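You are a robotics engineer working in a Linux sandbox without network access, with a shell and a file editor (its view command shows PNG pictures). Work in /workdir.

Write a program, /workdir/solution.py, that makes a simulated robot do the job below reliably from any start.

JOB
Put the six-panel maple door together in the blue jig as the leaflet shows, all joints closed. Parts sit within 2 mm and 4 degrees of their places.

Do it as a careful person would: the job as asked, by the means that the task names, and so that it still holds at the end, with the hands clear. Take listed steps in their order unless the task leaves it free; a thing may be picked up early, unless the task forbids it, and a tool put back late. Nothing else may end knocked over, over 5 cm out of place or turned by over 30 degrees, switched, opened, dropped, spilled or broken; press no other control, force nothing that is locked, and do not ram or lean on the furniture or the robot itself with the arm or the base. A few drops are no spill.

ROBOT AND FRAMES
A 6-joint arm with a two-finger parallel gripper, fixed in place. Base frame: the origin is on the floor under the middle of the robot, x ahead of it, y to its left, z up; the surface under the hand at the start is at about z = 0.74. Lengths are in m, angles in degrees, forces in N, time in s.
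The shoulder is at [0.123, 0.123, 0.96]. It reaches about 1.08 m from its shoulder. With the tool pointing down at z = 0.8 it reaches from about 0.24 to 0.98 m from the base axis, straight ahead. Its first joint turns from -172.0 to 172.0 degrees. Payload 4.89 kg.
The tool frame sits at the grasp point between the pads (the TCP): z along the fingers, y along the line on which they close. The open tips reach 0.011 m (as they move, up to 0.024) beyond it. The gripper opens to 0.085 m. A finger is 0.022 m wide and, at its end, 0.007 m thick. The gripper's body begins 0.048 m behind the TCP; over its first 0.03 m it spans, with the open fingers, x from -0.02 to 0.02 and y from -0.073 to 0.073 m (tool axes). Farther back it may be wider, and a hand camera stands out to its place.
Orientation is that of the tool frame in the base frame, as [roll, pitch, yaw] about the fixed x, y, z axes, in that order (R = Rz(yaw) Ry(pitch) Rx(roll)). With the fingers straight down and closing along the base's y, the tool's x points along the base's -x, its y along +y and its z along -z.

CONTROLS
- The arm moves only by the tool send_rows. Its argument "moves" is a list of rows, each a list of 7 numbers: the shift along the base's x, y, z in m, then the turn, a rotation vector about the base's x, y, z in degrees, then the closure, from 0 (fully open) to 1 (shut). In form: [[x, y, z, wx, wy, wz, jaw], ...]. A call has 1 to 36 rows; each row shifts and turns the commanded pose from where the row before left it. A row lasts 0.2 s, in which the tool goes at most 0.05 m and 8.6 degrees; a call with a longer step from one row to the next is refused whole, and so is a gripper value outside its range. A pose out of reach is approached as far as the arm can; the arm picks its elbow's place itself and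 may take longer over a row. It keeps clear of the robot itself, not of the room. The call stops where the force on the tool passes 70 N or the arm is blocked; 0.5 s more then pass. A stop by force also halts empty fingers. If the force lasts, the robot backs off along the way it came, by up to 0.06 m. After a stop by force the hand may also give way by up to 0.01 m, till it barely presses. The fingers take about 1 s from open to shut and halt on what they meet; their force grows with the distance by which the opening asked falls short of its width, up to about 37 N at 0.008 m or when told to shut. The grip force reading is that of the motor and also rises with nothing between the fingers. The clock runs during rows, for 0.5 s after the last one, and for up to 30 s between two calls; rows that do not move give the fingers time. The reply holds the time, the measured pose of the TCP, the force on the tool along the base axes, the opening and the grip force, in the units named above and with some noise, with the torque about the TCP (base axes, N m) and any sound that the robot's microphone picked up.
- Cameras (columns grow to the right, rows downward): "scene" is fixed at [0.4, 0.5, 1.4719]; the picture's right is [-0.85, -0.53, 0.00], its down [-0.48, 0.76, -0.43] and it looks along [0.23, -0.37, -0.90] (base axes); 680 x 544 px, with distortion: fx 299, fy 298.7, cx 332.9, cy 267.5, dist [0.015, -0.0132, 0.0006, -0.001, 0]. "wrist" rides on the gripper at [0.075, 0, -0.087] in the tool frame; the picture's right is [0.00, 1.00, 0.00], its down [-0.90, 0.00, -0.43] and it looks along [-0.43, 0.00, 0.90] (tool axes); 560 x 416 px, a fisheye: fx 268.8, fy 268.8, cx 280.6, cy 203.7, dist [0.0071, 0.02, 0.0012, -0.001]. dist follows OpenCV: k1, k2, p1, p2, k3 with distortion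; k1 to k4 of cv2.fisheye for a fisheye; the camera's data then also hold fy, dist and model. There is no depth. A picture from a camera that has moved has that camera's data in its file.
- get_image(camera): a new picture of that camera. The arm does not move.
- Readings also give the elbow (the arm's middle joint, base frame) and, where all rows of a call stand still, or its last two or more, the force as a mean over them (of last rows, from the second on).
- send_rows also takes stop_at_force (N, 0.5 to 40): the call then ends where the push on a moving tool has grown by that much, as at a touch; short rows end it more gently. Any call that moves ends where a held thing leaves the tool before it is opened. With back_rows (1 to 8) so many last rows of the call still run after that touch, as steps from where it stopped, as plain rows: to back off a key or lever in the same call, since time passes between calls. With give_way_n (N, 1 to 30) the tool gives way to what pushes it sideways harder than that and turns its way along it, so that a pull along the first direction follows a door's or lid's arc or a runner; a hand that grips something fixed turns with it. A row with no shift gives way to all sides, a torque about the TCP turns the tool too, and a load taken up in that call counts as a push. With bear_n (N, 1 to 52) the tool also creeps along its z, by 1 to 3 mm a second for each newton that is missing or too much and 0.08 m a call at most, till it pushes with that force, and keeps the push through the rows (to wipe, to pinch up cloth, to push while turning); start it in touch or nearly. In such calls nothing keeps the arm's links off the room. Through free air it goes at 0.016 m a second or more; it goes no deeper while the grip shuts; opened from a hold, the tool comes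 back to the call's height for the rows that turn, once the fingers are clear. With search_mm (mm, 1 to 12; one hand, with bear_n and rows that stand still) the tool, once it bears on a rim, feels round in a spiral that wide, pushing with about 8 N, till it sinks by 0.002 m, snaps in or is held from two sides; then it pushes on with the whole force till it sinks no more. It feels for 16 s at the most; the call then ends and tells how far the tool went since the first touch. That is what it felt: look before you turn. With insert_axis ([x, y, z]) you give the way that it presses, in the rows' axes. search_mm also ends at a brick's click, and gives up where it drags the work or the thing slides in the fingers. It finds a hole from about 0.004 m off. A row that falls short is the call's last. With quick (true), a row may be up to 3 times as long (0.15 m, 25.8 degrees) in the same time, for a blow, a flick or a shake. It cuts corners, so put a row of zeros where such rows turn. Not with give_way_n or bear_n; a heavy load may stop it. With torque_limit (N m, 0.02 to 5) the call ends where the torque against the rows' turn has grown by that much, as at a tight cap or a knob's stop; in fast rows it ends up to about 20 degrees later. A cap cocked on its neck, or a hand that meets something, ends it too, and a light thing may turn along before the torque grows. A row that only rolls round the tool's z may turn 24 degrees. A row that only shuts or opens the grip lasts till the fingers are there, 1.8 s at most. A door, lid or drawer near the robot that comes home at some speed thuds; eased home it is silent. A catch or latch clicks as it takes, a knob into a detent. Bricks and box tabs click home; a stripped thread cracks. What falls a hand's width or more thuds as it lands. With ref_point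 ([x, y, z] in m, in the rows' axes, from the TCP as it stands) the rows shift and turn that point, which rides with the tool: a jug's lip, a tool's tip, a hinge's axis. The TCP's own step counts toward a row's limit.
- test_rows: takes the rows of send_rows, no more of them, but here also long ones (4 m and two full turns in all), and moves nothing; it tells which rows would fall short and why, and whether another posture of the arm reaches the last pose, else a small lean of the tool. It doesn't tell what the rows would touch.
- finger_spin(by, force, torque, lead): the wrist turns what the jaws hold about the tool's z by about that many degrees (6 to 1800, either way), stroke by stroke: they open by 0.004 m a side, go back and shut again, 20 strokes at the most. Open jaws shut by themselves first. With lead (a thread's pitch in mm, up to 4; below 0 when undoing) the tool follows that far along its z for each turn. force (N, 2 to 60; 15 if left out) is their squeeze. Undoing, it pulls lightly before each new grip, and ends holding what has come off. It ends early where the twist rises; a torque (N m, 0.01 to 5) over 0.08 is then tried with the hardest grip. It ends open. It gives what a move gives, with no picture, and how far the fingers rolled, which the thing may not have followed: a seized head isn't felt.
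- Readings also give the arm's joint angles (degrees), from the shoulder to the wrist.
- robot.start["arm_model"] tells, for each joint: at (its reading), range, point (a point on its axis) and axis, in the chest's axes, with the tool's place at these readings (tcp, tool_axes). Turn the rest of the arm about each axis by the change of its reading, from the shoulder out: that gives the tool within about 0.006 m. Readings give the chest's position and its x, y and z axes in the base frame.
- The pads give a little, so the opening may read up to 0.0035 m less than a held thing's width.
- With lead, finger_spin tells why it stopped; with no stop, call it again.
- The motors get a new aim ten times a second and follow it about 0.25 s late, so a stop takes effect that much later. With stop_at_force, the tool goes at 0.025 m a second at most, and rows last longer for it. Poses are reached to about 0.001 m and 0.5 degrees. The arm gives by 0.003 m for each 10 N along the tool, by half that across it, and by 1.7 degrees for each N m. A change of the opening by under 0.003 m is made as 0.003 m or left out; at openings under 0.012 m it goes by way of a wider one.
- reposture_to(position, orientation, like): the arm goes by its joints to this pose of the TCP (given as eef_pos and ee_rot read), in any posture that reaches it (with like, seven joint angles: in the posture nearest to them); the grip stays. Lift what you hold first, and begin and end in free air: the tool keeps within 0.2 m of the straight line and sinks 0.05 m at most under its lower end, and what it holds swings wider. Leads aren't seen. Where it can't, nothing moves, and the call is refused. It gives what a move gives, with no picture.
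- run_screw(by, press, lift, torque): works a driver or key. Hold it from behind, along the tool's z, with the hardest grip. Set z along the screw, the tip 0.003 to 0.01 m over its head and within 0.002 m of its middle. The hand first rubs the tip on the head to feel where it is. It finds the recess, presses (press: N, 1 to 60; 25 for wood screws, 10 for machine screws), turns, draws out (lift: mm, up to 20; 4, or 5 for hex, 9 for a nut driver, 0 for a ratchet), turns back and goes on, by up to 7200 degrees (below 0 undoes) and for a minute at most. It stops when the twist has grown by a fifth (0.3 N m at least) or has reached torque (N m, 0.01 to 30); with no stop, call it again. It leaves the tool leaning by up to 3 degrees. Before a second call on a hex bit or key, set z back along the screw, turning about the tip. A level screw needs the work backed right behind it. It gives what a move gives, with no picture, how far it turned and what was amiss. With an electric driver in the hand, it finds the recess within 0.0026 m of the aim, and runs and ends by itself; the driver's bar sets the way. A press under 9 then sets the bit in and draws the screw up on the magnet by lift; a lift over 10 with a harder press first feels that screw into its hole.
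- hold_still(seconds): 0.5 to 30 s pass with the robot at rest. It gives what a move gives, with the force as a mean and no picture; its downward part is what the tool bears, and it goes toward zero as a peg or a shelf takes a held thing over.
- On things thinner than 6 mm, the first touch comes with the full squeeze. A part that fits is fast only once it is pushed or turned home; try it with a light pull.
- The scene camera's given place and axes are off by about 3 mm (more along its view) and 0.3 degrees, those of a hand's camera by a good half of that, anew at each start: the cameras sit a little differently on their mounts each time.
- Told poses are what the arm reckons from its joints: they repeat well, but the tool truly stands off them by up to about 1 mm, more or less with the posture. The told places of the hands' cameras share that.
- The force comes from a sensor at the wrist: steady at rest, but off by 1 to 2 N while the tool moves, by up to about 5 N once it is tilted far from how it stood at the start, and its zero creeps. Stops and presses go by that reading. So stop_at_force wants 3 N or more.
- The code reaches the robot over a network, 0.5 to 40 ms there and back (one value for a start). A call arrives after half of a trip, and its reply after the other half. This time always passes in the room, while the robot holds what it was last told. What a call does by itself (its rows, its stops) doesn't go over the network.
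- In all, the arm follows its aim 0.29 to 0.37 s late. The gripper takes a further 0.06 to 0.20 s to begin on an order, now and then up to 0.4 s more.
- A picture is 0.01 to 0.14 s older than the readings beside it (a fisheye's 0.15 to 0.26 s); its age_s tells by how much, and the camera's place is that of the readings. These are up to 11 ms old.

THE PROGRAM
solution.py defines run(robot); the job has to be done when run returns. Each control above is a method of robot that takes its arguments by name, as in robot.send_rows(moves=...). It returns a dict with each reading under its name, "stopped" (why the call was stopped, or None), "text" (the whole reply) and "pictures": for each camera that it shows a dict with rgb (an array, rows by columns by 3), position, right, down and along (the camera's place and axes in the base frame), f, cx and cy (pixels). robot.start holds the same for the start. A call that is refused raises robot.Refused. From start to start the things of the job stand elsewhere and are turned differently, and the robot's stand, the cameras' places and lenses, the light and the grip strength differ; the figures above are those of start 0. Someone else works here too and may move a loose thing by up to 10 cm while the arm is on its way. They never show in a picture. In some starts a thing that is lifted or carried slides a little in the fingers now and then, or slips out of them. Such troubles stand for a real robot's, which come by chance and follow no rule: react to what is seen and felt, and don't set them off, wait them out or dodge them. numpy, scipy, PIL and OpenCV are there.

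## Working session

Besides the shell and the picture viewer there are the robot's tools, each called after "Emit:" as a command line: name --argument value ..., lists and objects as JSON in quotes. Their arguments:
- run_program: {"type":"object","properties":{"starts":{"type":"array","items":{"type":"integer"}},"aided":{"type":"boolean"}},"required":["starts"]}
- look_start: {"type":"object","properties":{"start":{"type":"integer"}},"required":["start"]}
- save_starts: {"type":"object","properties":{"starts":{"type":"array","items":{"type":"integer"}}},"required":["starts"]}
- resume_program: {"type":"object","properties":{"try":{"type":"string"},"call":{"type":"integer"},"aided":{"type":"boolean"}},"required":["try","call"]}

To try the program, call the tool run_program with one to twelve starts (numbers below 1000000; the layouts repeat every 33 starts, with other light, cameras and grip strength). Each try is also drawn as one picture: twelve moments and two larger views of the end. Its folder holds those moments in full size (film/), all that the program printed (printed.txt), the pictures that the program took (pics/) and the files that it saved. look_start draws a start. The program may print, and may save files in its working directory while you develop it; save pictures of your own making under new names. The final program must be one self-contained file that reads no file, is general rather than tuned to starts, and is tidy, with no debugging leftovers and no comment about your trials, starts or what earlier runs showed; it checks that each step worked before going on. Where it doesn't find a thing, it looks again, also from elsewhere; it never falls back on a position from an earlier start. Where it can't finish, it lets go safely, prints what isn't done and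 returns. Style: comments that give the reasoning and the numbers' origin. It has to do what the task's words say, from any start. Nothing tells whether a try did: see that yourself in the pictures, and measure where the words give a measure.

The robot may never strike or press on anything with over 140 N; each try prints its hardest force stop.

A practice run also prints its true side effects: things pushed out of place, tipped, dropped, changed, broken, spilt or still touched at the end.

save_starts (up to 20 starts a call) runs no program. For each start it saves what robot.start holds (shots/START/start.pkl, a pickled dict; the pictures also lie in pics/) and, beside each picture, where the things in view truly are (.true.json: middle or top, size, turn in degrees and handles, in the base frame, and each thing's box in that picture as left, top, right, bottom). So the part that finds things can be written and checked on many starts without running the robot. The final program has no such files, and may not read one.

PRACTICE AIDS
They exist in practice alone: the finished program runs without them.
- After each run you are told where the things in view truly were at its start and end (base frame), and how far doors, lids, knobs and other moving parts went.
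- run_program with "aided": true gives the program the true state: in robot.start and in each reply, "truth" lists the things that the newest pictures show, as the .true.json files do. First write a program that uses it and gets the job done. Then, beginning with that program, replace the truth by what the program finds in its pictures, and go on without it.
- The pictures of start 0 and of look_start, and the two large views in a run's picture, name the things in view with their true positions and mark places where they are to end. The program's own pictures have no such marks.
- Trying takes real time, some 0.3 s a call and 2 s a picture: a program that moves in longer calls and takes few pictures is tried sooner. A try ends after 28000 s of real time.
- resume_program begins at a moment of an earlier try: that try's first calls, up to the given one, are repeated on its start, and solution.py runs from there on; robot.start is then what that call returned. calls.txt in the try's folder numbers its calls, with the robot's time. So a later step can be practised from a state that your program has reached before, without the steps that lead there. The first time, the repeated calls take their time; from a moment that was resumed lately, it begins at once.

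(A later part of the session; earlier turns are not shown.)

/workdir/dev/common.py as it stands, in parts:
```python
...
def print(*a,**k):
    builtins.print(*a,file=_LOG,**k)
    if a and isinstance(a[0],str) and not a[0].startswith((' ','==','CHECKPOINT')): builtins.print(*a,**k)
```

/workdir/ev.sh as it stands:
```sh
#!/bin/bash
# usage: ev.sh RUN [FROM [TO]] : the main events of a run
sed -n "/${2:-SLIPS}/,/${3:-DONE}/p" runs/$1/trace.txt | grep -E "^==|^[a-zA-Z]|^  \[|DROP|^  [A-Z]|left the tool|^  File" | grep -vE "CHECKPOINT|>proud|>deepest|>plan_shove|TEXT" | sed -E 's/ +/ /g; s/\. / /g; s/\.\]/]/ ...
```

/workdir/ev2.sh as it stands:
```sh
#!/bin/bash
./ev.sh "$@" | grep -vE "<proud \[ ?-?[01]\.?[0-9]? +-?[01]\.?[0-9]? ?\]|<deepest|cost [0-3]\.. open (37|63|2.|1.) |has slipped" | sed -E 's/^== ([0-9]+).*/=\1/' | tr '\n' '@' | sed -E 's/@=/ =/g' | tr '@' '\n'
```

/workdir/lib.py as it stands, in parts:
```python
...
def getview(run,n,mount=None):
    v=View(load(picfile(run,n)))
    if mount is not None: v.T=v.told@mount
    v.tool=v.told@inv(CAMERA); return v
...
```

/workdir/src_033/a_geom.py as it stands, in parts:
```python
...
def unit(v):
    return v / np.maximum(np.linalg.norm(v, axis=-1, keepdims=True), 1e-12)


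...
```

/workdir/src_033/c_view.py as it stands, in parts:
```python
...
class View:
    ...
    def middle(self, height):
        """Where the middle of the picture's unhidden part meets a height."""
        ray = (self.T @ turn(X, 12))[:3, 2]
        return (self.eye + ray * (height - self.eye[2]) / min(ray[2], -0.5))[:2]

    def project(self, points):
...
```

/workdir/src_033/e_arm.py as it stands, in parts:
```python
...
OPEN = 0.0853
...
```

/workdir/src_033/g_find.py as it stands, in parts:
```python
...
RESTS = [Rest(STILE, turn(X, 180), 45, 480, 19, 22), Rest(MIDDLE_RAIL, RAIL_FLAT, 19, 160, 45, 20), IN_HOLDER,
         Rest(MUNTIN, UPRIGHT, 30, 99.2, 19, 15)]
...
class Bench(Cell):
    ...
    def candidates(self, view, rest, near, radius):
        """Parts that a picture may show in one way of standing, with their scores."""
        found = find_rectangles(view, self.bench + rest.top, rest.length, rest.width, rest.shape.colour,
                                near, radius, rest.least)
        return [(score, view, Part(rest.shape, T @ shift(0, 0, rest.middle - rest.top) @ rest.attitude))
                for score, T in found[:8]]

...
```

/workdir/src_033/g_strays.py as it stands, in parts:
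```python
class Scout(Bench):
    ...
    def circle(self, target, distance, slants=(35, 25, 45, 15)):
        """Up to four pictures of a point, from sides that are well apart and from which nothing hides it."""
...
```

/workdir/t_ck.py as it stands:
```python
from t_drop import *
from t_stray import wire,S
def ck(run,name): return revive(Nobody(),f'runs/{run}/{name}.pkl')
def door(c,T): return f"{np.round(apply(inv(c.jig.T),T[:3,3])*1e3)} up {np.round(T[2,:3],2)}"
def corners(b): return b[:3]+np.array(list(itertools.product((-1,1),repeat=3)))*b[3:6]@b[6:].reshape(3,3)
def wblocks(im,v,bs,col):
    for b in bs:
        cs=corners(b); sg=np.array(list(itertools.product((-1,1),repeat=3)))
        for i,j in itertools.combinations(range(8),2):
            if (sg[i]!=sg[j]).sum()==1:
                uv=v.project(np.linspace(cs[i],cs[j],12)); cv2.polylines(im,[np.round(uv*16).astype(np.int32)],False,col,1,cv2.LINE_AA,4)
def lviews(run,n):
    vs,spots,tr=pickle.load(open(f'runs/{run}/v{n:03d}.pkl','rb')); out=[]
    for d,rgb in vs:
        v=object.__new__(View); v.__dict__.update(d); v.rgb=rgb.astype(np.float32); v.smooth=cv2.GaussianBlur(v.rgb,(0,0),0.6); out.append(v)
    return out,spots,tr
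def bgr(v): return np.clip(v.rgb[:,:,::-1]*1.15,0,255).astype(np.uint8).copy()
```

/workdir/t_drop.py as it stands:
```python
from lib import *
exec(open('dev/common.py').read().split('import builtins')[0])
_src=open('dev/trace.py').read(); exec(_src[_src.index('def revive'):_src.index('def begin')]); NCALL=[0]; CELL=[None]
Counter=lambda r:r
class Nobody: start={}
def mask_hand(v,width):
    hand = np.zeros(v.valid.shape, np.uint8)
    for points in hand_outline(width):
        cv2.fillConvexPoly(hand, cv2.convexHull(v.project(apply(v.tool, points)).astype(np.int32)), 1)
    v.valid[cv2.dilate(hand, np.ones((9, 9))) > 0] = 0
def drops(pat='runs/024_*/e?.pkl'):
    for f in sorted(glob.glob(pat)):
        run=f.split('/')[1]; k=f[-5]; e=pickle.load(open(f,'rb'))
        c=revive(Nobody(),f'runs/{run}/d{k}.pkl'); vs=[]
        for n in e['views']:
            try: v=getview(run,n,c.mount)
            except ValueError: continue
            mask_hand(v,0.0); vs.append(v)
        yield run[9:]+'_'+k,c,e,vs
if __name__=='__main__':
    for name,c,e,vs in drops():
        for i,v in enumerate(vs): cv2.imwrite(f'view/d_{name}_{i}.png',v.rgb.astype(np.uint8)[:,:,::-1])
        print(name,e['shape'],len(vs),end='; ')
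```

Emit:
run_program --starts '[132,133,134,135,136,137,138,139,142,143,144,146]' --aided true

```text
start 132: the program ran to its end; ended at 1643 s after 779 calls; force stops 0; side effects: none; picture: runs/033_start132/film.png
truly, at the start (base frame, m): maple stile middle [0.65, 0.19, 0.762], turned -87.0 degrees; maple stile middle [0.52, 0.194, 0.762], turned -92.0 degrees; end rail middle [0.508, 0.56, 0.749], turned 3.0 degrees; middle rail middle [0.626, 0.596, 0.749], turned 2.0 degrees; middle rail middle [0.702, 0.578, 0.749], turned 0.0 degrees; end rail middle [0.774, 0.563, 0.749], turned -2.0 degrees; door panel middle [0.533, -0.215, 0.79], turned -90.0 degrees; door panel middle [0.573, -0.215, 0.79], turned -90.0 degrees; door panel middle [0.613, -0.216, 0.79], turned -90.0 degrees; door panel middle [0.653, -0.216, 0.79], turned -90.0 degrees; door panel middle [0.693, -0.216, 0.79], turned -90.0 degrees; door panel middle [0.733, -0.216, 0.79], turned -90.0 degrees; maple muntin middle [0.937, -0.147, 0.755], turned -32.0 degrees; maple muntin middle [0.588, -0.344, 0.755], turned 2.0 degrees; maple muntin middle [0.761, -0.356, 0.755], turned 37.0 degrees; panel holder middle [0.633, -0.216, 0.752], turned -90.0 degrees
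truly, at the end (base frame, m): maple stile middle [0.74, 0.15, 0.774], turned -90.0 degrees; maple stile middle [0.74, 0.15, 0.979], turned -90.0 degrees; end rail middle [0.74, 0.368, 0.877], turned -90.0 degrees; middle rail middle [0.74, 0.223, 0.877], turned 90.0 degrees; middle rail middle [0.74, 0.078, 0.877], turned 90.0 degrees; end rail middle [0.74, -0.067, 0.877], turned 90.0 degrees; door panel middle [0.74, 0.151, 0.924], turned -90.0 degrees; door panel middle [0.74, 0.006, 0.924], turned -90.0 degrees; door panel middle [0.74, 0.296, 0.829], turned -90.0 degrees; door panel middle [0.74, 0.15, 0.829], turned -90.0 degrees; door panel middle [0.74, 0.296, 0.924], turned 90.0 degrees; door panel middle [0.74, 0.006, 0.829], turned -90.0 degrees; maple muntin middle [0.74, 0.006, 0.876], turned -90.0 degrees; maple muntin middle [0.74, 0.296, 0.876], turned 90.0 degrees; maple muntin middle [0.74, 0.15, 0.876], turned 90.0 degrees
the part has slipped out of the fingers; trying again
the part has slipped out of the fingers; trying again
the part has slipped out of the fingers; trying again
the part has slipped out of the fingers; trying again
the part has slipped out of the fingers; trying again
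the part has slipped out of the fingers; trying again
DONE

start 133: the program ran to its end; ended at 1965 s after 853 calls; force stops 0; side effects: none; picture: runs/033_start133/film.png
truly, at the start (base frame, m): maple stile middle [0.656, 0.145, 0.762], turned 95.0 degrees; maple stile middle [0.556, 0.14, 0.762], turned -88.0 degrees; end rail middle [0.585, 0.595, 0.749], turned -8.0 degrees; middle rail middle [0.675, 0.593, 0.749], turned -2.0 degrees; middle rail middle [0.745, 0.565, 0.749], turned 0.0 degrees; end rail middle [0.826, 0.596, 0.749], turned -12.0 degrees; door panel middle [0.576, -0.2, 0.79], turned -101.0 degrees; door panel middle [0.615, -0.208, 0.79], turned -101.0 degrees; door panel middle [0.654, -0.215, 0.79], turned -101.0 degrees; door panel middle [0.693, -0.223, 0.79], turned -101.0 degrees; door panel middle [0.733, -0.23, 0.79], turned -101.0 degrees; door panel middle [0.772, -0.238, 0.79], turned -101.0 degrees; maple muntin middle [0.976, 0.016, 0.755], turned 66.0 degrees; maple muntin middle [0.65, -0.379, 0.755], turned -124.0 degrees; maple muntin middle [0.939, -0.284, 0.755], turned 130.0 degrees; panel holder middle [0.674, -0.219, 0.752], turned -101.0 degrees
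truly, at the end (base frame, m): maple stile middle [0.79, 0.151, 0.774], turned 90.0 degrees; maple stile middle [0.79, 0.15, 0.979], turned -90.0 degrees; end rail middle [0.79, 0.368, 0.877], turned -90.0 degrees; middle rail middle [0.79, 0.223, 0.877], turned 90.0 degrees; middle rail middle [0.79, 0.078, 0.877], turned 90.0 degrees; end rail middle [0.79, -0.067, 0.877], turned 90.0 degrees; door panel middle [0.789, 0.296, 0.924], turned -90.0 degrees; door panel middle [0.79, 0.151, 0.924], turned -90.0 degrees; door panel middle [0.79, 0.006, 0.924], turned -90.0 degrees; door panel middle [0.79, 0.296, 0.829], turned -90.0 degrees; door panel middle [0.79, 0.151, 0.829], turned -90.0 degrees; door panel middle [0.79, 0.005, 0.829], turned -90.0 degrees; maple muntin middle [0.79, 0.005, 0.876], turned 90.0 degrees; maple muntin middle [0.79, 0.296, 0.876], turned -90.0 degrees; maple muntin middle [0.79, 0.151, 0.876], turned 90.0 degrees
the part has slipped out of the fingers; trying again
the part has slipped out of the fingers; trying again
the part has slipped out of the fingers; trying again
the part has slipped out of the fingers; trying again
the part has slipped out of the fingers; trying again
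the part has slipped out of the fingers; trying again
no stile is to be seen; trying again
no stile is to be seen; trying again
no stile is to be seen; trying again
DONE

start 134: the program ran to its end; ended at 5801 s after 1879 calls; force stops 0; side effects: none; picture: runs/033_start134/film.png
truly, at the start (base frame, m): maple stile middle [0.653, 0.191, 0.762], turned -91.0 degrees; maple stile middle [0.559, 0.229, 0.762], turned -86.0 degrees; end rail middle [0.556, 0.701, 0.749], turned 4.0 degrees; middle rail middle [0.646, 0.65, 0.749], turned 10.0 degrees; middle rail middle [0.75, 0.648, 0.749], turned 5.0 degrees; end rail middle [0.847, 0.685, 0.749], turned -9.0 degrees; door panel middle [0.565, -0.12, 0.79], turned -98.0 degrees; door panel middle [0.605, -0.125, 0.79], turned -98.0 degrees; door panel middle [0.645, -0.13, 0.79], turned -98.0 degrees; door panel middle [0.684, -0.135, 0.79], turned -98.0 degrees; door panel middle [0.724, -0.14, 0.79], turned -98.0 degrees; door panel middle [0.764, -0.146, 0.79], turned -98.0 degrees; maple muntin middle [0.625, -0.294, 0.755], turned 59.0 degrees; maple muntin middle [0.846, -0.251, 0.755], turned 171.0 degrees; maple muntin middle [1.074, 0.141, 0.755], turned 150.0 degrees; panel holder middle [0.664, -0.133, 0.752], turned -98.0 degrees
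truly, at the end (base frame, m): 
the part has slipped out of the fingers; trying again
a muntin is not where it was; trying again
the part has slipped out of the fingers; trying again
no muntin is to be seen; trying again
no muntin is to be seen; trying again
no muntin is to be seen; trying again
no muntin is to be seen; trying again
no muntin is to be seen; trying again
FAILED Trouble('no muntin is to be seen') at call 1878

start 135: the program ran to its end; ended at 2133 s after 839 calls; force stops 0; side effects: none; picture: runs/033_start135/film.png
truly, at the start (base frame, m): maple stile middle [0.671, 0.239, 0.762], turned -90.0 degrees; maple stile middle [0.605, 0.302, 0.762], turned -83.0 degrees; end rail middle [0.585, 0.704, 0.749], turned -11.0 degrees; middle rail middle [0.672, 0.665, 0.749], turned 2.0 degrees; middle rail middle [0.742, 0.687, 0.749], turned -4.0 degrees; end rail middle [0.838, 0.656, 0.749], turned 14.0 degrees; door panel middle [0.607, -0.078, 0.79], turned -103.0 degrees; door panel middle [0.646, -0.087, 0.79], turned -103.0 degrees; door panel middle [0.685, -0.096, 0.79], turned -103.0 degrees; door panel middle [0.724, -0.105, 0.79], turned -103.0 degrees; door panel middle [0.763, -0.114, 0.79], turned -103.0 degrees; door panel middle [0.802, -0.123, 0.79], turned -103.0 degrees; maple muntin middle [0.997, 0.129, 0.755], turned -14.0 degrees; maple muntin middle [0.583, -0.286, 0.755], turned 136.0 degrees; maple muntin middle [0.819, -0.298, 0.755], turned 49.0 degrees
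truly, at the end (base frame, m): maple stile middle [0.79, 0.25, 0.774], turned -90.0 degrees; maple stile middle [0.79, 0.25, 0.98], turned -90.0 degrees; end rail middle [0.79, 0.033, 0.877], turned 90.0 degrees; middle rail middle [0.79, 0.323, 0.877], turned -90.0 degrees; middle rail middle [0.79, 0.178, 0.877], turned 90.0 degrees; end rail middle [0.79, 0.468, 0.877], turned -90.0 degrees; door panel middle [0.79, 0.395, 0.924], turned -90.0 degrees; door panel middle [0.79, 0.25, 0.924], turned -90.0 degrees; door panel middle [0.79, 0.105, 0.924], turned -90.0 degrees; door panel middle [0.79, 0.395, 0.829], turned -90.0 degrees; door panel middle [0.79, 0.251, 0.829], turned -90.0 degrees; door panel middle [0.79, 0.105, 0.829], turned -90.0 degrees; maple muntin middle [0.79, 0.105, 0.876], turned -90.0 degrees; maple muntin middle [0.79, 0.395, 0.876], turned 90.0 degrees; maple muntin middle [0.79, 0.25, 0.876], turned 90.0 degrees
the part has slipped out of the fingers; trying again
the part has slipped out of the fingers; trying again
a panel has been moved; trying again
the part has slipped out of the fingers; trying again
no stile is to be seen; trying again
no stile is to be seen; trying again
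no stile is to be seen; trying again
DONE

start 136: the program ran to its end; ended at 1820 s after 861 calls; force stops 0; side effects: none; picture: runs/033_start136/film.png
truly, at the start (base frame, m): maple stile middle [0.539, 0.159, 0.762], turned -93.0 degrees; maple stile middle [0.474, 0.153, 0.762], turned -87.0 degrees; end rail middle [0.475, 0.552, 0.749], turned 7.0 degrees; middle rail middle [0.563, 0.54, 0.749], turned -8.0 degrees; middle rail middle [0.641, 0.567, 0.749], turned 1.0 degrees; end rail middle [0.721, 0.555, 0.749], turned 8.0 degrees; door panel middle [0.49, -0.202, 0.79], turned -105.0 degrees; door panel middle [0.529, -0.212, 0.79], turned -105.0 degrees; door panel middle [0.568, -0.222, 0.79], turned -105.0 degrees; door panel middle [0.606, -0.232, 0.79], turned -105.0 degrees; door panel middle [0.645, -0.242, 0.79], turned -105.0 degrees; door panel middle [0.684, -0.252, 0.79], turned -105.0 degrees; maple muntin middle [0.872, -0.153, 0.755], turned -121.0 degrees; maple muntin middle [0.61, -0.398, 0.755], turned -165.0 degrees; maple muntin middle [0.72, -0.436, 0.755], turned -72.0 degrees; panel holder middle [0.587, -0.227, 0.752], turned -105.0 degrees
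truly, at the end (base frame, m): maple stile middle [0.69, 0.15, 0.774], turned -90.0 degrees; maple stile middle [0.69, 0.15, 0.979], turned -90.0 degrees; end rail middle [0.69, 0.367, 0.877], turned -90.0 degrees; middle rail middle [0.69, 0.222, 0.877], turned 90.0 degrees; middle rail middle [0.69, 0.077, 0.877], turned 90.0 degrees; end rail middle [0.69, -0.068, 0.877], turned 90.0 degrees; door panel middle [0.69, 0.15, 0.924], turned -90.0 degrees; door panel middle [0.69, 0.294, 0.924], turned 90.0 degrees; door panel middle [0.691, 0.005, 0.924], turned -90.0 degrees; door panel middle [0.69, 0.295, 0.829], turned -90.0 degrees; door panel middle [0.69, 0.15, 0.829], turned -90.0 degrees; door panel middle [0.69, 0.005, 0.829], turned -90.0 degrees; maple muntin middle [0.69, 0.005, 0.876], turned -90.0 degrees; maple muntin middle [0.69, 0.295, 0.876], turned 90.0 degrees; maple muntin middle [0.69, 0.15, 0.876], turned -90.0 degrees
the part has slipped out of the fingers; trying again
the part has slipped out of the fingers; trying again
the part has slipped out of the fingers; trying again
the part has slipped out of the fingers; trying again
a panel is not where it was; trying again
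DONE

start 137: the program ran to its end; ended at 2327 s after 851 calls; force stops 0; side effects: none; picture: runs/033_start137/film.png
truly, at the start (base frame, m): maple stile middle [0.655, 0.277, 0.762], turned 90.0 degrees; maple stile middle [0.587, 0.24, 0.762], turned -82.0 degrees; end rail middle [0.584, 0.685, 0.749], turned 5.0 degrees; middle rail middle [0.672, 0.647, 0.749], turned -7.0 degrees; middle rail middle [0.762, 0.669, 0.749], turned -5.0 degrees; end rail middle [0.85, 0.69, 0.749], turned -5.0 degrees; door panel middle [0.565, -0.113, 0.79], turned -87.0 degrees; door panel middle [0.605, -0.11, 0.79], turned -87.0 degrees; door panel middle [0.645, -0.108, 0.79], turned -87.0 degrees; door panel middle [0.685, -0.106, 0.79], turned -87.0 degrees; door panel middle [0.725, -0.103, 0.79], turned -87.0 degrees; door panel middle [0.765, -0.101, 0.79], turned -87.0 degrees; maple muntin middle [0.94, 0.063, 0.755], turned 155.0 degrees; maple muntin middle [0.615, -0.245, 0.755], turned -103.0 degrees; maple muntin middle [0.829, -0.29, 0.755], turned 134.0 degrees
truly, at the end (base frame, m): maple stile middle [0.79, 0.25, 0.774], turned 90.0 degrees; maple stile middle [0.79, 0.25, 0.979], turned -90.0 degrees; end rail middle [0.79, 0.468, 0.877], turned -90.0 degrees; middle rail middle [0.79, 0.323, 0.877], turned 90.0 degrees; middle rail middle [0.79, 0.178, 0.877], turned 90.0 degrees; end rail middle [0.79, 0.033, 0.877], turned 90.0 degrees; door panel middle [0.79, 0.395, 0.924], turned -90.0 degrees; door panel middle [0.79, 0.251, 0.924], turned -90.0 degrees; door panel middle [0.79, 0.105, 0.924], turned -90.0 degrees; door panel middle [0.79, 0.395, 0.829], turned -90.0 degrees; door panel middle [0.79,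 0.25, 0.829], turned -90.0 degrees; door panel middle [0.79, 0.105, 0.829], turned -90.0 degrees; maple muntin middle [0.79, 0.105, 0.876], turned 90.0 degrees; maple muntin middle [0.79, 0.395, 0.876], turned -90.0 degrees; maple muntin middle [0.79, 0.25, 0.876], turned 90.0 degrees; frame leaflet middle [1.003, 0.497, 0.873], turned -91.0 degrees
the part has slipped out of the fingers; trying again
the part has slipped out of the fingers; trying again
the part has slipped out of the fingers; trying again
no stile is to be seen; trying again
no stile is to be seen; trying again
no stile is to be seen; trying again
no stile is to be seen; trying again
no stile is to be seen; trying again
FAILED Trouble('no stile is to be seen') at call 850

start 138: the program ran to its end; ended at 4483 s after 1637 calls; force stops 0; side effects: none; picture: runs/033_start138/film.png
truly, at the start (base frame, m): maple stile middle [0.576, 0.148, 0.762], turned 79.0 degrees; maple stile middle [0.445, 0.119, 0.762], turned -88.0 degrees; end rail middle [0.474, 0.512, 0.749], turned 2.0 degrees; middle rail middle [0.568, 0.53, 0.749], turned 2.0 degrees; middle rail middle [0.641, 0.507, 0.749], turned 2.0 degrees; end rail middle [0.723, 0.546, 0.749], turned -10.0 degrees; door panel middle [0.516, -0.21, 0.79], turned -118.0 degrees; door panel middle [0.551, -0.229, 0.79], turned -118.0 degrees; door panel middle [0.586, -0.248, 0.79], turned -118.0 degrees; door panel middle [0.622, -0.267, 0.79], turned -118.0 degrees; door panel middle [0.657, -0.285, 0.79], turned -118.0 degrees; door panel middle [0.692, -0.304, 0.79], turned -118.0 degrees; maple muntin middle [0.889, -0.095, 0.755], turned 75.0 degrees; maple muntin middle [0.923, -0.227, 0.755], turned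 -179.0 degrees; maple muntin middle [0.794, -0.432, 0.755], turned 164.0 degrees; panel holder middle [0.604, -0.257, 0.752], turned -118.0 degrees
truly, at the end (base frame, m): maple stile middle [0.69, 0.1, 0.774], turned 90.0 degrees; maple stile middle [0.445, 0.119, 0.762], turned -88.0 degrees; end rail middle [0.584, 0.257, 0.772], turned -90.0 degrees; middle rail middle [0.69, 0.173, 0.877], turned -90.0 degrees; middle rail middle [0.69, 0.028, 0.877], turned 90.0 degrees; end rail middle [0.69, -0.117, 0.877], turned 90.0 degrees; door panel middle [0.516, -0.21, 0.79], turned -118.0 degrees; door panel middle [0.551, -0.229, 0.79], turned -118.0 degrees; door panel middle [0.586, -0.248, 0.79], turned -118.0 degrees; door panel middle [0.691, 0.245, 0.829], turned -90.0 degrees; door panel middle [0.69, 0.1, 0.829], turned -90.0 degrees; door panel middle [0.69, -0.044, 0.829], turned -90.0 degrees; maple muntin middle [0.682, 0.25, 0.885], turned -81.0 degrees; maple muntin middle [0.69, -0.045, 0.876], turned 90.0 degrees; maple muntin middle [0.69, 0.1, 0.876], turned 90.0 degrees; frame leaflet middle [0.917, 0.368, 0.873], turned -93.0 degrees
the part has slipped out of the fingers; trying again
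the part has slipped out of the fingers; trying again
the part has slipped out of the fingers; trying again
a muntin is not where it was; trying again
the part has slipped out of the fingers; trying again
the muntin doesn't go in; trying again
the part has slipped out of the fingers; trying again
the muntin is not in its place; trying again
no muntin is to be seen; trying again
no muntin is to be seen; trying again
no muntin is to be seen; trying again
no muntin is to be seen; trying again
no muntin is to be seen; trying again
FAILED Trouble('no muntin is to be seen') at call 1636

start 139: the program ran to its end; ended at 1777 s after 802 calls; force stops 0; side effects: none; picture: runs/033_start139/film.png
truly, at the start (base frame, m): maple stile middle [0.598, 0.185, 0.762], turned -86.0 degrees; maple stile middle [0.523, 0.2, 0.762], turned -95.0 degrees; end rail middle [0.517, 0.641, 0.749], turned -6.0 degrees; middle rail middle [0.616, 0.603, 0.749], turned -10.0 degrees; middle rail middle [0.709, 0.602, 0.749], turned -4.0 degrees; end rail middle [0.79, 0.654, 0.749], turned 3.0 degrees; door panel middle [0.589, -0.217, 0.79], turned -89.0 degrees; door panel middle [0.629, -0.216, 0.79], turned -89.0 degrees; door panel middle [0.669, -0.215, 0.79], turned -89.0 degrees; door panel middle [0.709, -0.214, 0.79], turned -89.0 degrees; door panel middle [0.749, -0.213, 0.79], turned -89.0 degrees; door panel middle [0.789, -0.212, 0.79], turned -89.0 degrees; maple muntin middle [0.959, 0.058, 0.755], turned -23.0 degrees; maple muntin middle [0.836, -0.364, 0.755], turned -47.0 degrees; maple muntin middle [0.938, -0.099, 0.755], turned -151.0 degrees; panel holder middle [0.689, -0.214, 0.752], turned -89.0 degrees
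truly, at the end (base frame, m): maple stile middle [0.74, 0.2, 0.774], turned -90.0 degrees; maple stile middle [0.74, 0.2, 0.979], turned -90.0 degrees; end rail middle [0.741, 0.418, 0.877], turned -90.0 degrees; middle rail middle [0.741, 0.273, 0.877], turned 90.0 degrees; middle rail middle [0.741, 0.128, 0.877], turned 90.0 degrees; end rail middle [0.741, -0.017, 0.877], turned 90.0 degrees; door panel middle [0.74, 0.345, 0.924], turned -90.0 degrees; door panel middle [0.74, 0.2, 0.924], turned -90.0 degrees; door panel middle [0.741, 0.056, 0.924], turned -90.0 degrees; door panel middle [0.74, 0.346, 0.829], turned -90.0 degrees; door panel middle [0.74, 0.2, 0.829], turned 90.0 degrees; door panel middle [0.74, 0.055, 0.829], turned -90.0 degrees; maple muntin middle [0.74, 0.055, 0.876], turned -90.0 degrees; maple muntin middle [0.74, 0.345, 0.876], turned -90.0 degrees; maple muntin middle [0.74, 0.2, 0.876], turned -90.0 degrees
the part has slipped out of the fingers; trying again
the part has slipped out of the fingers; trying again
a rail is not where it was; trying again
the part has slipped out of the fingers; trying again
the part has slipped out of the fingers; trying again
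the part has slipped out of the fingers; trying again
DONE

start 142: the program ran to its end; ended at 1340 s after 643 calls; force stops 0; side effects: none; picture: runs/033_start142/film.png
truly, at the start (base frame, m): maple stile middle [0.646, 0.227, 0.762], turned 84.0 degrees; maple stile middle [0.554, 0.212, 0.762], turned -96.0 degrees; end rail middle [0.525, 0.628, 0.749], turned -7.0 degrees; middle rail middle [0.61, 0.679, 0.749], turned -6.0 degrees; middle rail middle [0.685, 0.692, 0.749], turned -3.0 degrees; end rail middle [0.766, 0.707, 0.749], turned 1.0 degrees; door panel middle [0.544, -0.15, 0.79], turned -93.0 degrees; door panel middle [0.584, -0.152, 0.79], turned -93.0 degrees; door panel middle [0.624, -0.154, 0.79], turned -93.0 degrees; door panel middle [0.664, -0.156, 0.79], turned -93.0 degrees; door panel middle [0.704, -0.157, 0.79], turned -93.0 degrees; door panel middle [0.744, -0.159, 0.79], turned -93.0 degrees; maple muntin middle [0.968, -0.037, 0.755], turned -168.0 degrees; maple muntin middle [0.581, -0.311, 0.755], turned 136.0 degrees; maple muntin middle [0.811, -0.286, 0.755], turned 31.0 degrees
truly, at the end (base frame, m): maple stile middle [0.74, 0.25, 0.774], turned 90.0 degrees; maple stile middle [0.74, 0.25, 0.979], turned -90.0 degrees; end rail middle [0.74, 0.468, 0.877], turned -90.0 degrees; middle rail middle [0.74, 0.323, 0.877], turned 90.0 degrees; middle rail middle [0.74, 0.178, 0.877], turned 90.0 degrees; end rail middle [0.74, 0.032, 0.877], turned 90.0 degrees; door panel middle [0.739, 0.395, 0.924], turned -90.0 degrees; door panel middle [0.74, 0.25, 0.924], turned -90.0 degrees; door panel middle [0.739, 0.105, 0.924], turned -90.0 degrees; door panel middle [0.74, 0.396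, 0.829], turned -90.0 degrees; door panel middle [0.74, 0.25, 0.829], turned -90.0 degrees; door panel middle [0.74, 0.105, 0.829], turned -90.0 degrees; maple muntin middle [0.74, 0.105, 0.876], turned -90.0 degrees; maple muntin middle [0.74, 0.395, 0.876], turned 90.0 degrees; maple muntin middle [0.74, 0.25, 0.876], turned 90.0 degrees
the part has slipped out of the fingers; trying again
the part has slipped out of the fingers; trying again
the part has slipped out of the fingers; trying again
DONE

start 143: the program ran to its end; ended at 2914 s after 1147 calls; force stops 0; side effects: frame panel on the floor; picture: runs/033_start143/film.png
truly, at the start (base frame, m): maple stile middle [0.682, 0.187, 0.762], turned -85.0 degrees; maple stile middle [0.584, 0.184, 0.762], turned -97.0 degrees; end rail middle [0.565, 0.62, 0.749], turned 2.0 degrees; middle rail middle [0.675, 0.612, 0.749], turned -3.0 degrees; middle rail middle [0.745, 0.6, 0.749], turned 1.0 degrees; end rail middle [0.823, 0.601, 0.749], turned -2.0 degrees; door panel middle [0.572, -0.224, 0.79], turned -79.0 degrees; door panel middle [0.611, -0.217, 0.79], turned -79.0 degrees; door panel middle [0.65, -0.209, 0.79], turned -79.0 degrees; door panel middle [0.69, -0.201, 0.79], turned -79.0 degrees; door panel middle [0.729, -0.193, 0.79], turned -79.0 degrees; door panel middle [0.768, -0.186, 0.79], turned -79.0 degrees; maple muntin middle [0.937, -0.152, 0.755], turned 87.0 degrees; maple muntin middle [0.71, -0.405, 0.755], turned 171.0 degrees; maple muntin middle [0.958, 0.122, 0.755], turned -83.0 degrees
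truly, at the end (base frame, m): maple stile middle [0.79, 0.2, 0.774], turned -90.0 degrees; maple stile middle [0.584, 0.184, 0.762], turned -97.0 degrees; end rail middle [0.789, 0.418, 0.877], turned -90.0 degrees; middle rail middle [0.79, 0.272, 0.877], turned 90.0 degrees; middle rail middle [0.79, 0.127, 0.877], turned 90.0 degrees; end rail middle [0.79, -0.018, 0.877], turned 90.0 degrees; door panel middle [0.79, 0.2, 0.924], turned -90.0 degrees; door panel middle [0.79, 0.054, 0.924], turned -90.0 degrees; door panel middle [0.789, 0.344, 0.829], turned -90.0 degrees; door panel middle [-0.056, 0.277, 0.029], turned -78.0 degrees; door panel middle [0.79, 0.199, 0.829], turned -90.0 degrees; door panel middle [0.79, 0.054, 0.829], turned -90.0 degrees; maple muntin middle [0.79, 0.199, 0.876], turned 90.0 degrees; maple muntin middle [0.789, 0.345, 0.876], turned 90.0 degrees; maple muntin middle [0.79, 0.054, 0.876], turned -90.0 degrees; frame leaflet middle [0.987, 0.465, 0.873], turned -86.0 degrees
the part has slipped out of the fingers; trying again
the part has slipped out of the fingers; trying again
the part has slipped out of the fingers; trying again
the part has slipped out of the fingers; trying again
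no panel is to be seen; trying again
no panel is to be seen; trying again
no panel is to be seen; trying again
no panel is to be seen; trying again
no panel is to be seen; trying again
FAILED Trouble('no panel is to be seen') at call 1146

start 144: the program ran to its end; ended at 1702 s after 762 calls; force stops 0; side effects: none; picture: runs/033_start144/film.png
truly, at the start (base frame, m): maple stile middle [0.62, 0.199, 0.762], turned -86.0 degrees; maple stile middle [0.536, 0.197, 0.762], turned -86.0 degrees; end rail middle [0.536, 0.601, 0.749], turned 3.0 degrees; middle rail middle [0.614, 0.614, 0.749], turned -6.0 degrees; middle rail middle [0.709, 0.601, 0.749], turned -12.0 degrees; end rail middle [0.815, 0.638, 0.749], turned -12.0 degrees; door panel middle [0.511, -0.123, 0.79], turned -105.0 degrees; door panel middle [0.549, -0.133, 0.79], turned -105.0 degrees; door panel middle [0.588, -0.143, 0.79], turned -105.0 degrees; door panel middle [0.627, -0.153, 0.79], turned -105.0 degrees; door panel middle [0.665, -0.163, 0.79], turned -105.0 degrees; door panel middle [0.704, -0.174, 0.79], turned -105.0 degrees; maple muntin middle [0.917, -0.01, 0.755], turned 164.0 degrees; maple muntin middle [0.789, -0.304, 0.755], turned 55.0 degrees; maple muntin middle [0.656, -0.267, 0.755], turned 4.0 degrees; panel holder middle [0.607, -0.148, 0.752], turned -105.0 degrees
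truly, at the end (base frame, m): maple stile middle [0.74, 0.199, 0.774], turned -90.0 degrees; maple stile middle [0.74, 0.199, 0.979], turned -90.0 degrees; end rail middle [0.74, 0.417, 0.877], turned -90.0 degrees; middle rail middle [0.74, 0.272, 0.877], turned 90.0 degrees; middle rail middle [0.74, 0.127, 0.877], turned 90.0 degrees; end rail middle [0.74, -0.018, 0.877], turned 90.0 degrees; door panel middle [0.74, 0.344, 0.924], turned 90.0 degrees; door panel middle [0.74, 0.199, 0.924], turned -90.0 degrees; door panel middle [0.74, 0.055, 0.924], turned -90.0 degrees; door panel middle [0.74, 0.345, 0.829], turned -90.0 degrees; door panel middle [0.74, 0.199, 0.829], turned -90.0 degrees; door panel middle [0.74, 0.055, 0.829], turned -90.0 degrees; maple muntin middle [0.74, 0.199, 0.876], turned 90.0 degrees; maple muntin middle [0.74, 0.345, 0.876], turned 90.0 degrees; maple muntin middle [0.74, 0.054, 0.876], turned -90.0 degrees
the part has slipped out of the fingers; trying again
the part has slipped out of the fingers; trying again
the part has slipped out of the fingers; trying again
the part has slipped out of the fingers; trying again
the part has slipped out of the fingers; trying again
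the part has slipped out of the fingers; trying again
DONE

start 146: the program ran to its end; ended at 1797 s after 766 calls; force stops 0; side effects: none; picture: runs/033_start146/film.png
truly, at the start (base frame, m): maple stile middle [0.68, 0.139, 0.762], turned 90.0 degrees; maple stile middle [0.585, 0.173, 0.762], turned -99.0 degrees; end rail middle [0.592, 0.58, 0.749], turned -3.0 degrees; middle rail middle [0.672, 0.501, 0.749], turned 1.0 degrees; middle rail middle [0.76, 0.582, 0.749], turned -1.0 degrees; end rail middle [0.858, 0.609, 0.749], turned -19.0 degrees; door panel middle [0.581, -0.222, 0.79], turned -107.0 degrees; door panel middle [0.619, -0.233, 0.79], turned -107.0 degrees; door panel middle [0.657, -0.245, 0.79], turned -107.0 degrees; door panel middle [0.696, -0.257, 0.79], turned -107.0 degrees; door panel middle [0.734, -0.269, 0.79], turned -107.0 degrees; door panel middle [0.772, -0.28, 0.79], turned -107.0 degrees; maple muntin middle [0.901, 0.102, 0.755], turned 30.0 degrees; maple muntin middle [0.726, -0.437, 0.755], turned -42.0 degrees; maple muntin middle [0.969, -0.197, 0.755], turned -104.0 degrees; panel holder middle [0.677, -0.251, 0.752], turned -107.0 degrees
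truly, at the end (base frame, m): maple stile middle [0.79, 0.15, 0.774], turned 90.0 degrees; maple stile middle [0.79, 0.15, 0.979], turned -90.0 degrees; end rail middle [0.79, 0.368, 0.877], turned -91.0 degrees; middle rail middle [0.79, 0.223, 0.877], turned -90.0 degrees; middle rail middle [0.79, 0.078, 0.877], turned 90.0 degrees; end rail middle [0.79, -0.067, 0.877], turned 90.0 degrees; door panel middle [0.79, 0.296, 0.924], turned -90.0 degrees; door panel middle [0.79, 0.15, 0.924], turned -90.0 degrees; door panel middle [0.79, 0.005, 0.924], turned -90.0 degrees; door panel middle [0.79, 0.296, 0.829], turned -90.0 degrees; door panel middle [0.79, 0.15, 0.829], turned -90.0 degrees; door panel middle [0.79, 0.005, 0.829], turned -90.0 degrees; maple muntin middle [0.79, 0.15, 0.876], turned -90.0 degrees; maple muntin middle [0.79, 0.295, 0.876], turned -90.0 degrees; maple muntin middle [0.79, 0.005, 0.876], turned -90.0 degrees
the part has slipped out of the fingers; trying again
the part has slipped out of the fingers; trying again
a rail is not where it was; trying again
the part has slipped out of the fingers; trying again
the part has slipped out of the fingers; trying again
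no stile is to be seen; trying again
no stile is to be seen; trying again
DONE
```

```bash
cd /workdir; for s in 133 135 137 146; do echo "#### $s"; ./ev2.sh 033_start$s "== 14" | cut -c1-170 | head -24; done
```

```text
#### 133
=14
 [714] DROP stile at [0.7888, 0.1517, 1.0318]
 [715] >forget stile [1 1 270] up [0 -0 -1]
 [716] >search_door [1 1 270]
 [724] LOCATE ['stile'] 3 views at [-0 0 179] -> None 20s
 [739] LOCATE ['stile'] 5 views at [-655 145 43] -> None 58s
no stile is to be seen
 [751] >search_door [1 1 270]
 [760] LOCATE ['stile'] 3 views at [1 0 180] -> None 22s
 [774] LOCATE ['stile'] 5 views at [-654 171 42] -> None 51s
no stile is to be seen
 [787] >search_door [1 1 270]
 [796] LOCATE ['stile'] 3 views at [1 -0 180] -> None 27s
 [810] LOCATE ['stile'] 5 views at [-656 174 43] -> None 53s
 [820] LOCATE ['stile'] 4 views at [-144 21 74] -> None 26s
 [829] LOCATE ['stile'] 5 views at [-328 7 49] -> None 22s
 [833] LOCATE ['stile'] 3 views at [62 23 59] -> None 25s
 [837] LOCATE ['stile'] 3 views at [298 26 37] -> None 11s
no stile is to be seen
 [843] >search_door [1 1 270]
 [850] LOCATE ['stile'] 3 views at [1 0 181] -> stile [1 -0 239] up [-0 0 -1] err [-0.1 1.4 1 ] tilt 180 23s
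DONE
#### 135
=14
 [655] DROP stile at [0.7902, 0.2504, 1.0332]
 [656] >forget stile [-0 0 271] up [-0 -0 -1]
 [657] >search_door [-0 0 271]
 [667] LOCATE ['stile'] 3 views at [-3 -0 179] -> None 26s
 [681] LOCATE ['stile'] 5 views at [-665 106 46] -> None 37s
 [689] LOCATE ['stile'] 4 views at [-657 -15 44] -> None 36s
 [691] LOCATE ['stile'] 1 views at [-69 -31 56] -> None 0s
no stile is to be seen
 [698] >search_door [-0 0 271]
 [705] LOCATE ['stile'] 3 views at [-1 0 180] -> None 21s
 [719] LOCATE ['stile'] 5 views at [-658 66 41] -> None 36s
 [729] LOCATE ['stile'] 4 views at [-660 -17 47] -> None 26s
 [741] LOCATE ['stile'] 5 views at [-661 85 45] -> None 34s
 [754] LOCATE ['stile'] 5 views at [-319 10 49] -> None 21s
 [761] LOCATE ['stile'] 3 views at [84 24 58] -> None 11s
 [769] LOCATE ['stile'] 4 views at [-644 -55 34] -> None 27s
no stile is to be seen
 [777] >search_door [-0 0 271]
 [786] LOCATE ['stile'] 3 views at [-0 0 180] -> None 27s
 [790] LOCATE ['stile'] 1 views at [-19 -224 29] -> None 0s
 [802] LOCATE ['stile'] 5 views at [-655 39 40] -> None 41s
 [810] LOCATE ['stile'] 4 views at [-655 -20 43] -> None 25s
 [820] LOCATE ['stile'] 5 views at [-654 91 42] -> None 30s
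#### 137
=14
 [585] DROP stile at [0.7887, 0.2489, 1.0501]
 [586] >forget stile [-1 1 289] up [0 0 -1]
 [587] >search_door [-1 1 289]
 [595] LOCATE ['stile'] 3 views at [-1 -0 190] -> None 20s
 [612] LOCATE ['stile'] 5 views at [-663 28 40] -> None 45s
 [620] LOCATE ['stile'] 4 views at [-654 -75 40] -> None 32s
 [633] LOCATE ['stile'] 5 views at [-342 12 47] -> None 18s
 [637] LOCATE ['stile'] 3 views at [77 26 58] -> None 24s
 [643] LOCATE ['stile'] 4 views at [-165 21 76] -> None 16s
 [653] LOCATE ['stile'] 5 views at [-276 30 50] -> None 21s
no stile is to be seen
 [659] >search_door [-1 1 289]
 [667] LOCATE ['stile'] 3 views at [-1 -0 190] -> None 23s
 [679] LOCATE ['stile'] 4 views at [-658 -3 40] -> None 39s
 [681] LOCATE ['stile'] 1 views at [81 -64 29] -> None 0s
 [688] LOCATE ['stile'] 3 views at [199 57 42] -> None 14s
no stile is to be seen
 [694] >search_door [-1 1 289]
 [701] LOCATE ['stile'] 3 views at [0 0 190] -> None 22s
 [713] LOCATE ['stile'] 4 views at [-661 13 37] -> None 32s
 [721] LOCATE ['stile'] 4 views at [-657 -70 43] -> None 36s
 [727] LOCATE ['stile'] 3 views at [232 35 48] -> None 20s
 [736] LOCATE ['stile'] 5 views at [-406 20 40] -> None 14s
#### 146
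=14
 [679] DROP stile at [0.7897, 0.1514, 1.0388]
 [680] >forget stile [1 0 278] up [0 0 -1]
 [681] >search_door [1 0 278]
 [689] LOCATE ['stile'] 3 views at [2 -0 183] -> None 26s
 [699] LOCATE ['stile'] 4 views at [-656 59 37] -> None 40s
 [707] LOCATE ['stile'] 4 views at [-657 -52 44] -> None 37s
 [718] LOCATE ['stile'] 2 views at [71 -135 37] -> None 0s
no stile is to be seen
 [718] >search_door [1 0 278]
 [726] LOCATE ['stile'] 3 views at [-0 0 184] -> None 28s
 [736] LOCATE ['stile'] 4 views at [-655 37 40] -> None 31s
 [747] LOCATE ['stile'] 5 views at [-659 93 45] -> None 27s
 [749] LOCATE ['stile'] 1 views at [-75 -29 55] -> None 0s
 [755] LOCATE ['stile'] 1 views at [-88 -170 28] -> None 0s
no stile is to be seen
 [755] >search_door [1 0 278]
 [763] LOCATE ['stile'] 3 views at [-0 0 183] -> stile [1 0 238] up [-0 0 -1] err [-0.4 0.6 -0.7] tilt 180 21s
DONE
```

```bash
cd /workdir && for s in 134; do echo "#### $s"; ./ev2.sh 033_start$s | cut -c1-170 | head -60; done
```

```text
#### 134
 SLIPS {0: 3.2, 12: 102.2, 14: 102.1}
 [104] DROP stile at [0.7811, 0.248, 0.895]
 [105] >forget stile [-2 8 133] up [0 0 1]
 [106] >search_door [-2 8 133]
 [116] LOCATE ['stile', 'muntin'] 3 views at [-2 -0 111] -> None 20s
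 [129] LOCATE ['stile', 'muntin'] 5 views at [-14 49 56] -> stile [-17 43 34] up [-0 0 1] err [-0.1 0.6 0 ] tilt 0 38s
 [142] LOCATE ['muntin'] 5 views at [-656 132 44] -> None 20s
 [151] LOCATE ['muntin'] 5 views at [-655 243 44] -> None 17s
 [176] LOCATE ['muntin'] 5 views at [-76 307 33] -> None 9s
 [197] LOCATE ['muntin'] 5 views at [298 258 30] -> None 18s =1
 [228] >search_door [-2 8 133]
 [239] LOCATE ['muntin'] 3 views at [-3 0 111] -> None 10s
 [253] LOCATE ['muntin'] 5 views at [-654 129 43] -> None 18s
 [262] LOCATE ['muntin'] 5 views at [-653 254 43] -> None 19s
 [285] LOCATE ['muntin'] 5 views at [-76 307 34] -> None 9s
 [304] LOCATE ['muntin'] 5 views at [298 258 30] -> None 16s
 [306] >search_door [-2 8 133]
 [314] LOCATE ['muntin'] 3 views at [-2 -0 112] -> None 12s
 [327] LOCATE ['muntin'] 5 views at [-653 167 42] -> None 18s
 [339] LOCATE ['muntin'] 5 views at [-654 96 41] -> None 19s
 [362] LOCATE ['muntin'] 5 views at [-74 307 34] -> None 11s
 [382] LOCATE ['muntin'] 5 views at [297 258 29] -> None 17s =2
 [418] >search_door [-2 8 133]
 [425] LOCATE ['muntin'] 3 views at [-1 0 111] -> None 11s
 [438] LOCATE ['muntin'] 5 views at [-653 129 43] -> None 20s
 [448] LOCATE ['muntin'] 5 views at [-653 252 42] -> None 23s =3
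 [494] >search_door [-2 8 133]
 [503] LOCATE ['muntin'] 3 views at [-2 -0 111] -> None 11s
 [517] LOCATE ['muntin'] 5 views at [-663 182 47] -> None 20s =4
 [556] >search_door [-2 8 133]
 [563] LOCATE ['muntin'] 3 views at [-2 -0 111] -> None 10s
 [577] LOCATE ['muntin'] 5 views at [-662 176 47] -> None 18s
 [591] LOCATE ['muntin'] 5 views at [-661 65 48] -> None 19s
 [604] >move_over end rail [451 234 9] up [0 -1 0]
 [613] >set_down [275 200 9] up [0 -1 -0]
 [619] <move_over True 1s
 [619] >search_door [-2 8 133]
 [626] LOCATE ['muntin'] 3 views at [-3 0 111] -> None 9s
 [639] LOCATE ['muntin'] 5 views at [-652 129 42] -> None 21s
 [654] >pick end rail [276 200 9] up [0 -1 -0] cost 1.0 open 55 tool z [0.58 0.4 -0.71] y [0.56 -0.83 -0 ] =5
 [686] >search_door [-2 8 133]
 [694] LOCATE ['muntin'] 3 views at [-2 -0 112] -> None 10s
 [708] LOCATE ['muntin'] 5 views at [-662 174 47] -> None 18s
 [719] LOCATE ['muntin'] 5 views at [-653 101 42] -> None 17s =6
 [761] >search_door [-2 8 133]
 [768] LOCATE ['muntin'] 3 views at [-3 -0 111] -> None 10s
 [781] LOCATE ['muntin'] 5 views at [-653 129 43] -> None 21s =7
 [829] >search_door [-2 8 133]
 [837] LOCATE ['muntin'] 3 views at [-2 0 111] -> None 8s
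 [852] LOCATE ['muntin'] 5 views at [-662 172 48] -> None 18s =8
 [897] >search_door [-2 8 133]
 [904] LOCATE ['muntin'] 3 views at [-2 0 111] -> None 8s
 [918] LOCATE ['muntin'] 5 views at [-655 172 41] -> None 20s =9
 [990] >search_door [-2 8 133]
 [997] LOCATE ['muntin'] 3 views at [-2 0 111] -> None 9s
 [1010] LOCATE ['muntin'] 5 views at [-657 135 45] -> None 18s
 [1019] LOCATE ['muntin'] 5 views at [-657 230 44] -> None 21s
 [1035] LOCATE ['muntin'] 4 views at [517 296 52] -> None 16s
 [1045] LOCATE ['muntin'] 5 views at [117 293 36] -> None 16s
 [1052] >forget muntin [-544 165 16] up [0 0 1]
```

```bash
cd /workdir && grep -n "missing" runs/033_start134/trace.txt | head -3; grep "TRUTH" runs/033_start134/trace.txt | python3 -c "
import sys,json
last=None
for l in sys.stdin:
    n=l.split(']')[0].strip(' ['); t=json.loads(l.split('TRUTH')[1]); m=[x[1:] for x in t if 'muntin' in x[0] and x[1][0]>0.95]
    if m!=last and m: print(n,m); last=m
"; grep get_image runs/033_start134/calls.txt | head -14 | cut -c1-60; ls runs/033_start134/pics | head -30 | tr '\n' ' '
```

```text
14:   missing ['muntin'] mount [0.37 0.39 0.46][-0.14  0.07 -0.2 ] [789.4 250.2 740.4]
2 [[[1.074, 0.141, 0.755], 150.0, 0]]
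2 2.9 s get_image
4 6.7 s get_image
6 10.7 s get_image
8 13.6 s get_image
10 18.1 s get_image
13 27.3 s get_image
15 31.9 s get_image
18 35.9 s get_image
20 39.6 s get_image
22 43.1 s get_image
24 47.6 s get_image
27 51.6 s get_image
29 64.6 s get_image
31 68.1 s get_image
000_scene.json 000_scene.png 000_wrist.json 000_wrist.png 002_wrist.json 002_wrist.png 005_wrist.json 005_wrist.png 007_wrist.json 007_wrist.png 010_wrist.json 010_wrist.png 012_wrist.json 012_wrist.png 016_wrist.json 016_wrist.png 019_wrist.json 019_wrist.png 022_wrist.json 022_wrist.png 025_wrist.json 025_wrist.png 027_wrist.json 027_wrist.png 030_wrist.json 030_wrist.png 033_wrist.json 033_wrist.png 036_wrist.json 036_wrist.png 
```

```bash
cd /workdir && cat > t_m.py <<'EOF'
from t_ck import *
run='033_start134'; c=ck(run,'c0'); ims=[]
P=np.array([1.074,0.141,0.77])
for n in (15,18,20,22,24,27):
    v=getview(run,n,c.mount); mask_hand(v,OPEN); im=bgr(v); uv=v.project(P[None])[0]
    cv2.circle(im,tuple(int(x) for x in uv),22,(0,255,0),1); ims.append(im)
    cands=c.candidates(v,RESTS[3],v.middle(c.bench),0.3)
    print(n,np.round(v.middle(c.bench),2),'dist',round(np.linalg.norm(v.middle(c.bench)-P[:2]),3),'elev',round(unit(v.eye-P)[2],2),[(round(s),np.round(p.T[:2,3],3).tolist()) for s,_,p in cands if np.linalg.norm(p.T[:2,3]-P[:2])<0.05])
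cv2.imwrite('view/a.png',np.vstack([np.hstack(ims[:3]),np.hstack(ims[3:])]))
print(np.round(c.ground,2)); print([np.round(b[0,:6],3) for b in c.white])
EOF
python3 t_m.py
```

```text
15 [ 0.68 -0.2 ] dist 0.518 elev 0.5 []
18 [ 0.94 -0.2 ] dist 0.366 elev 0.58 []
20 [1.   0.15] dist 0.078 elev 0.79 [(17, [1.074, 0.134]), (16, [1.056, 0.143])]
22 [0.65 0.25] dist 0.434 elev 0.54 []
24 [0.67 0.68] dist 0.671 elev 0.38 []
27 [0.87 0.67] dist 0.567 elev 0.48 []
[[ 0.9  -0.26]
 [ 0.88  0.76]
 [ 0.87  0.79]
 [ 0.87  0.79]
 [ 0.85  0.79]
 [ 0.85  0.79]
 [ 0.56  0.81]
 [ 0.56  0.81]
 [ 0.56  0.81]
 [ 0.54  0.8 ]
 [ 0.53  0.78]
 [ 0.53  0.47]
 [ 0.55 -0.18]
 [ 0.59 -0.34]
 [ 0.6  -0.35]
 [ 0.89 -0.27]
 [ 0.9  -0.26]
 [ 0.9  -0.26]]
[array([ 1.13, -0.32,  0.81,  0.07,  0.08,  0.07]), array([1.1 , 0.61, 0.84, 0.23, 0.1 , 0.16])]
```

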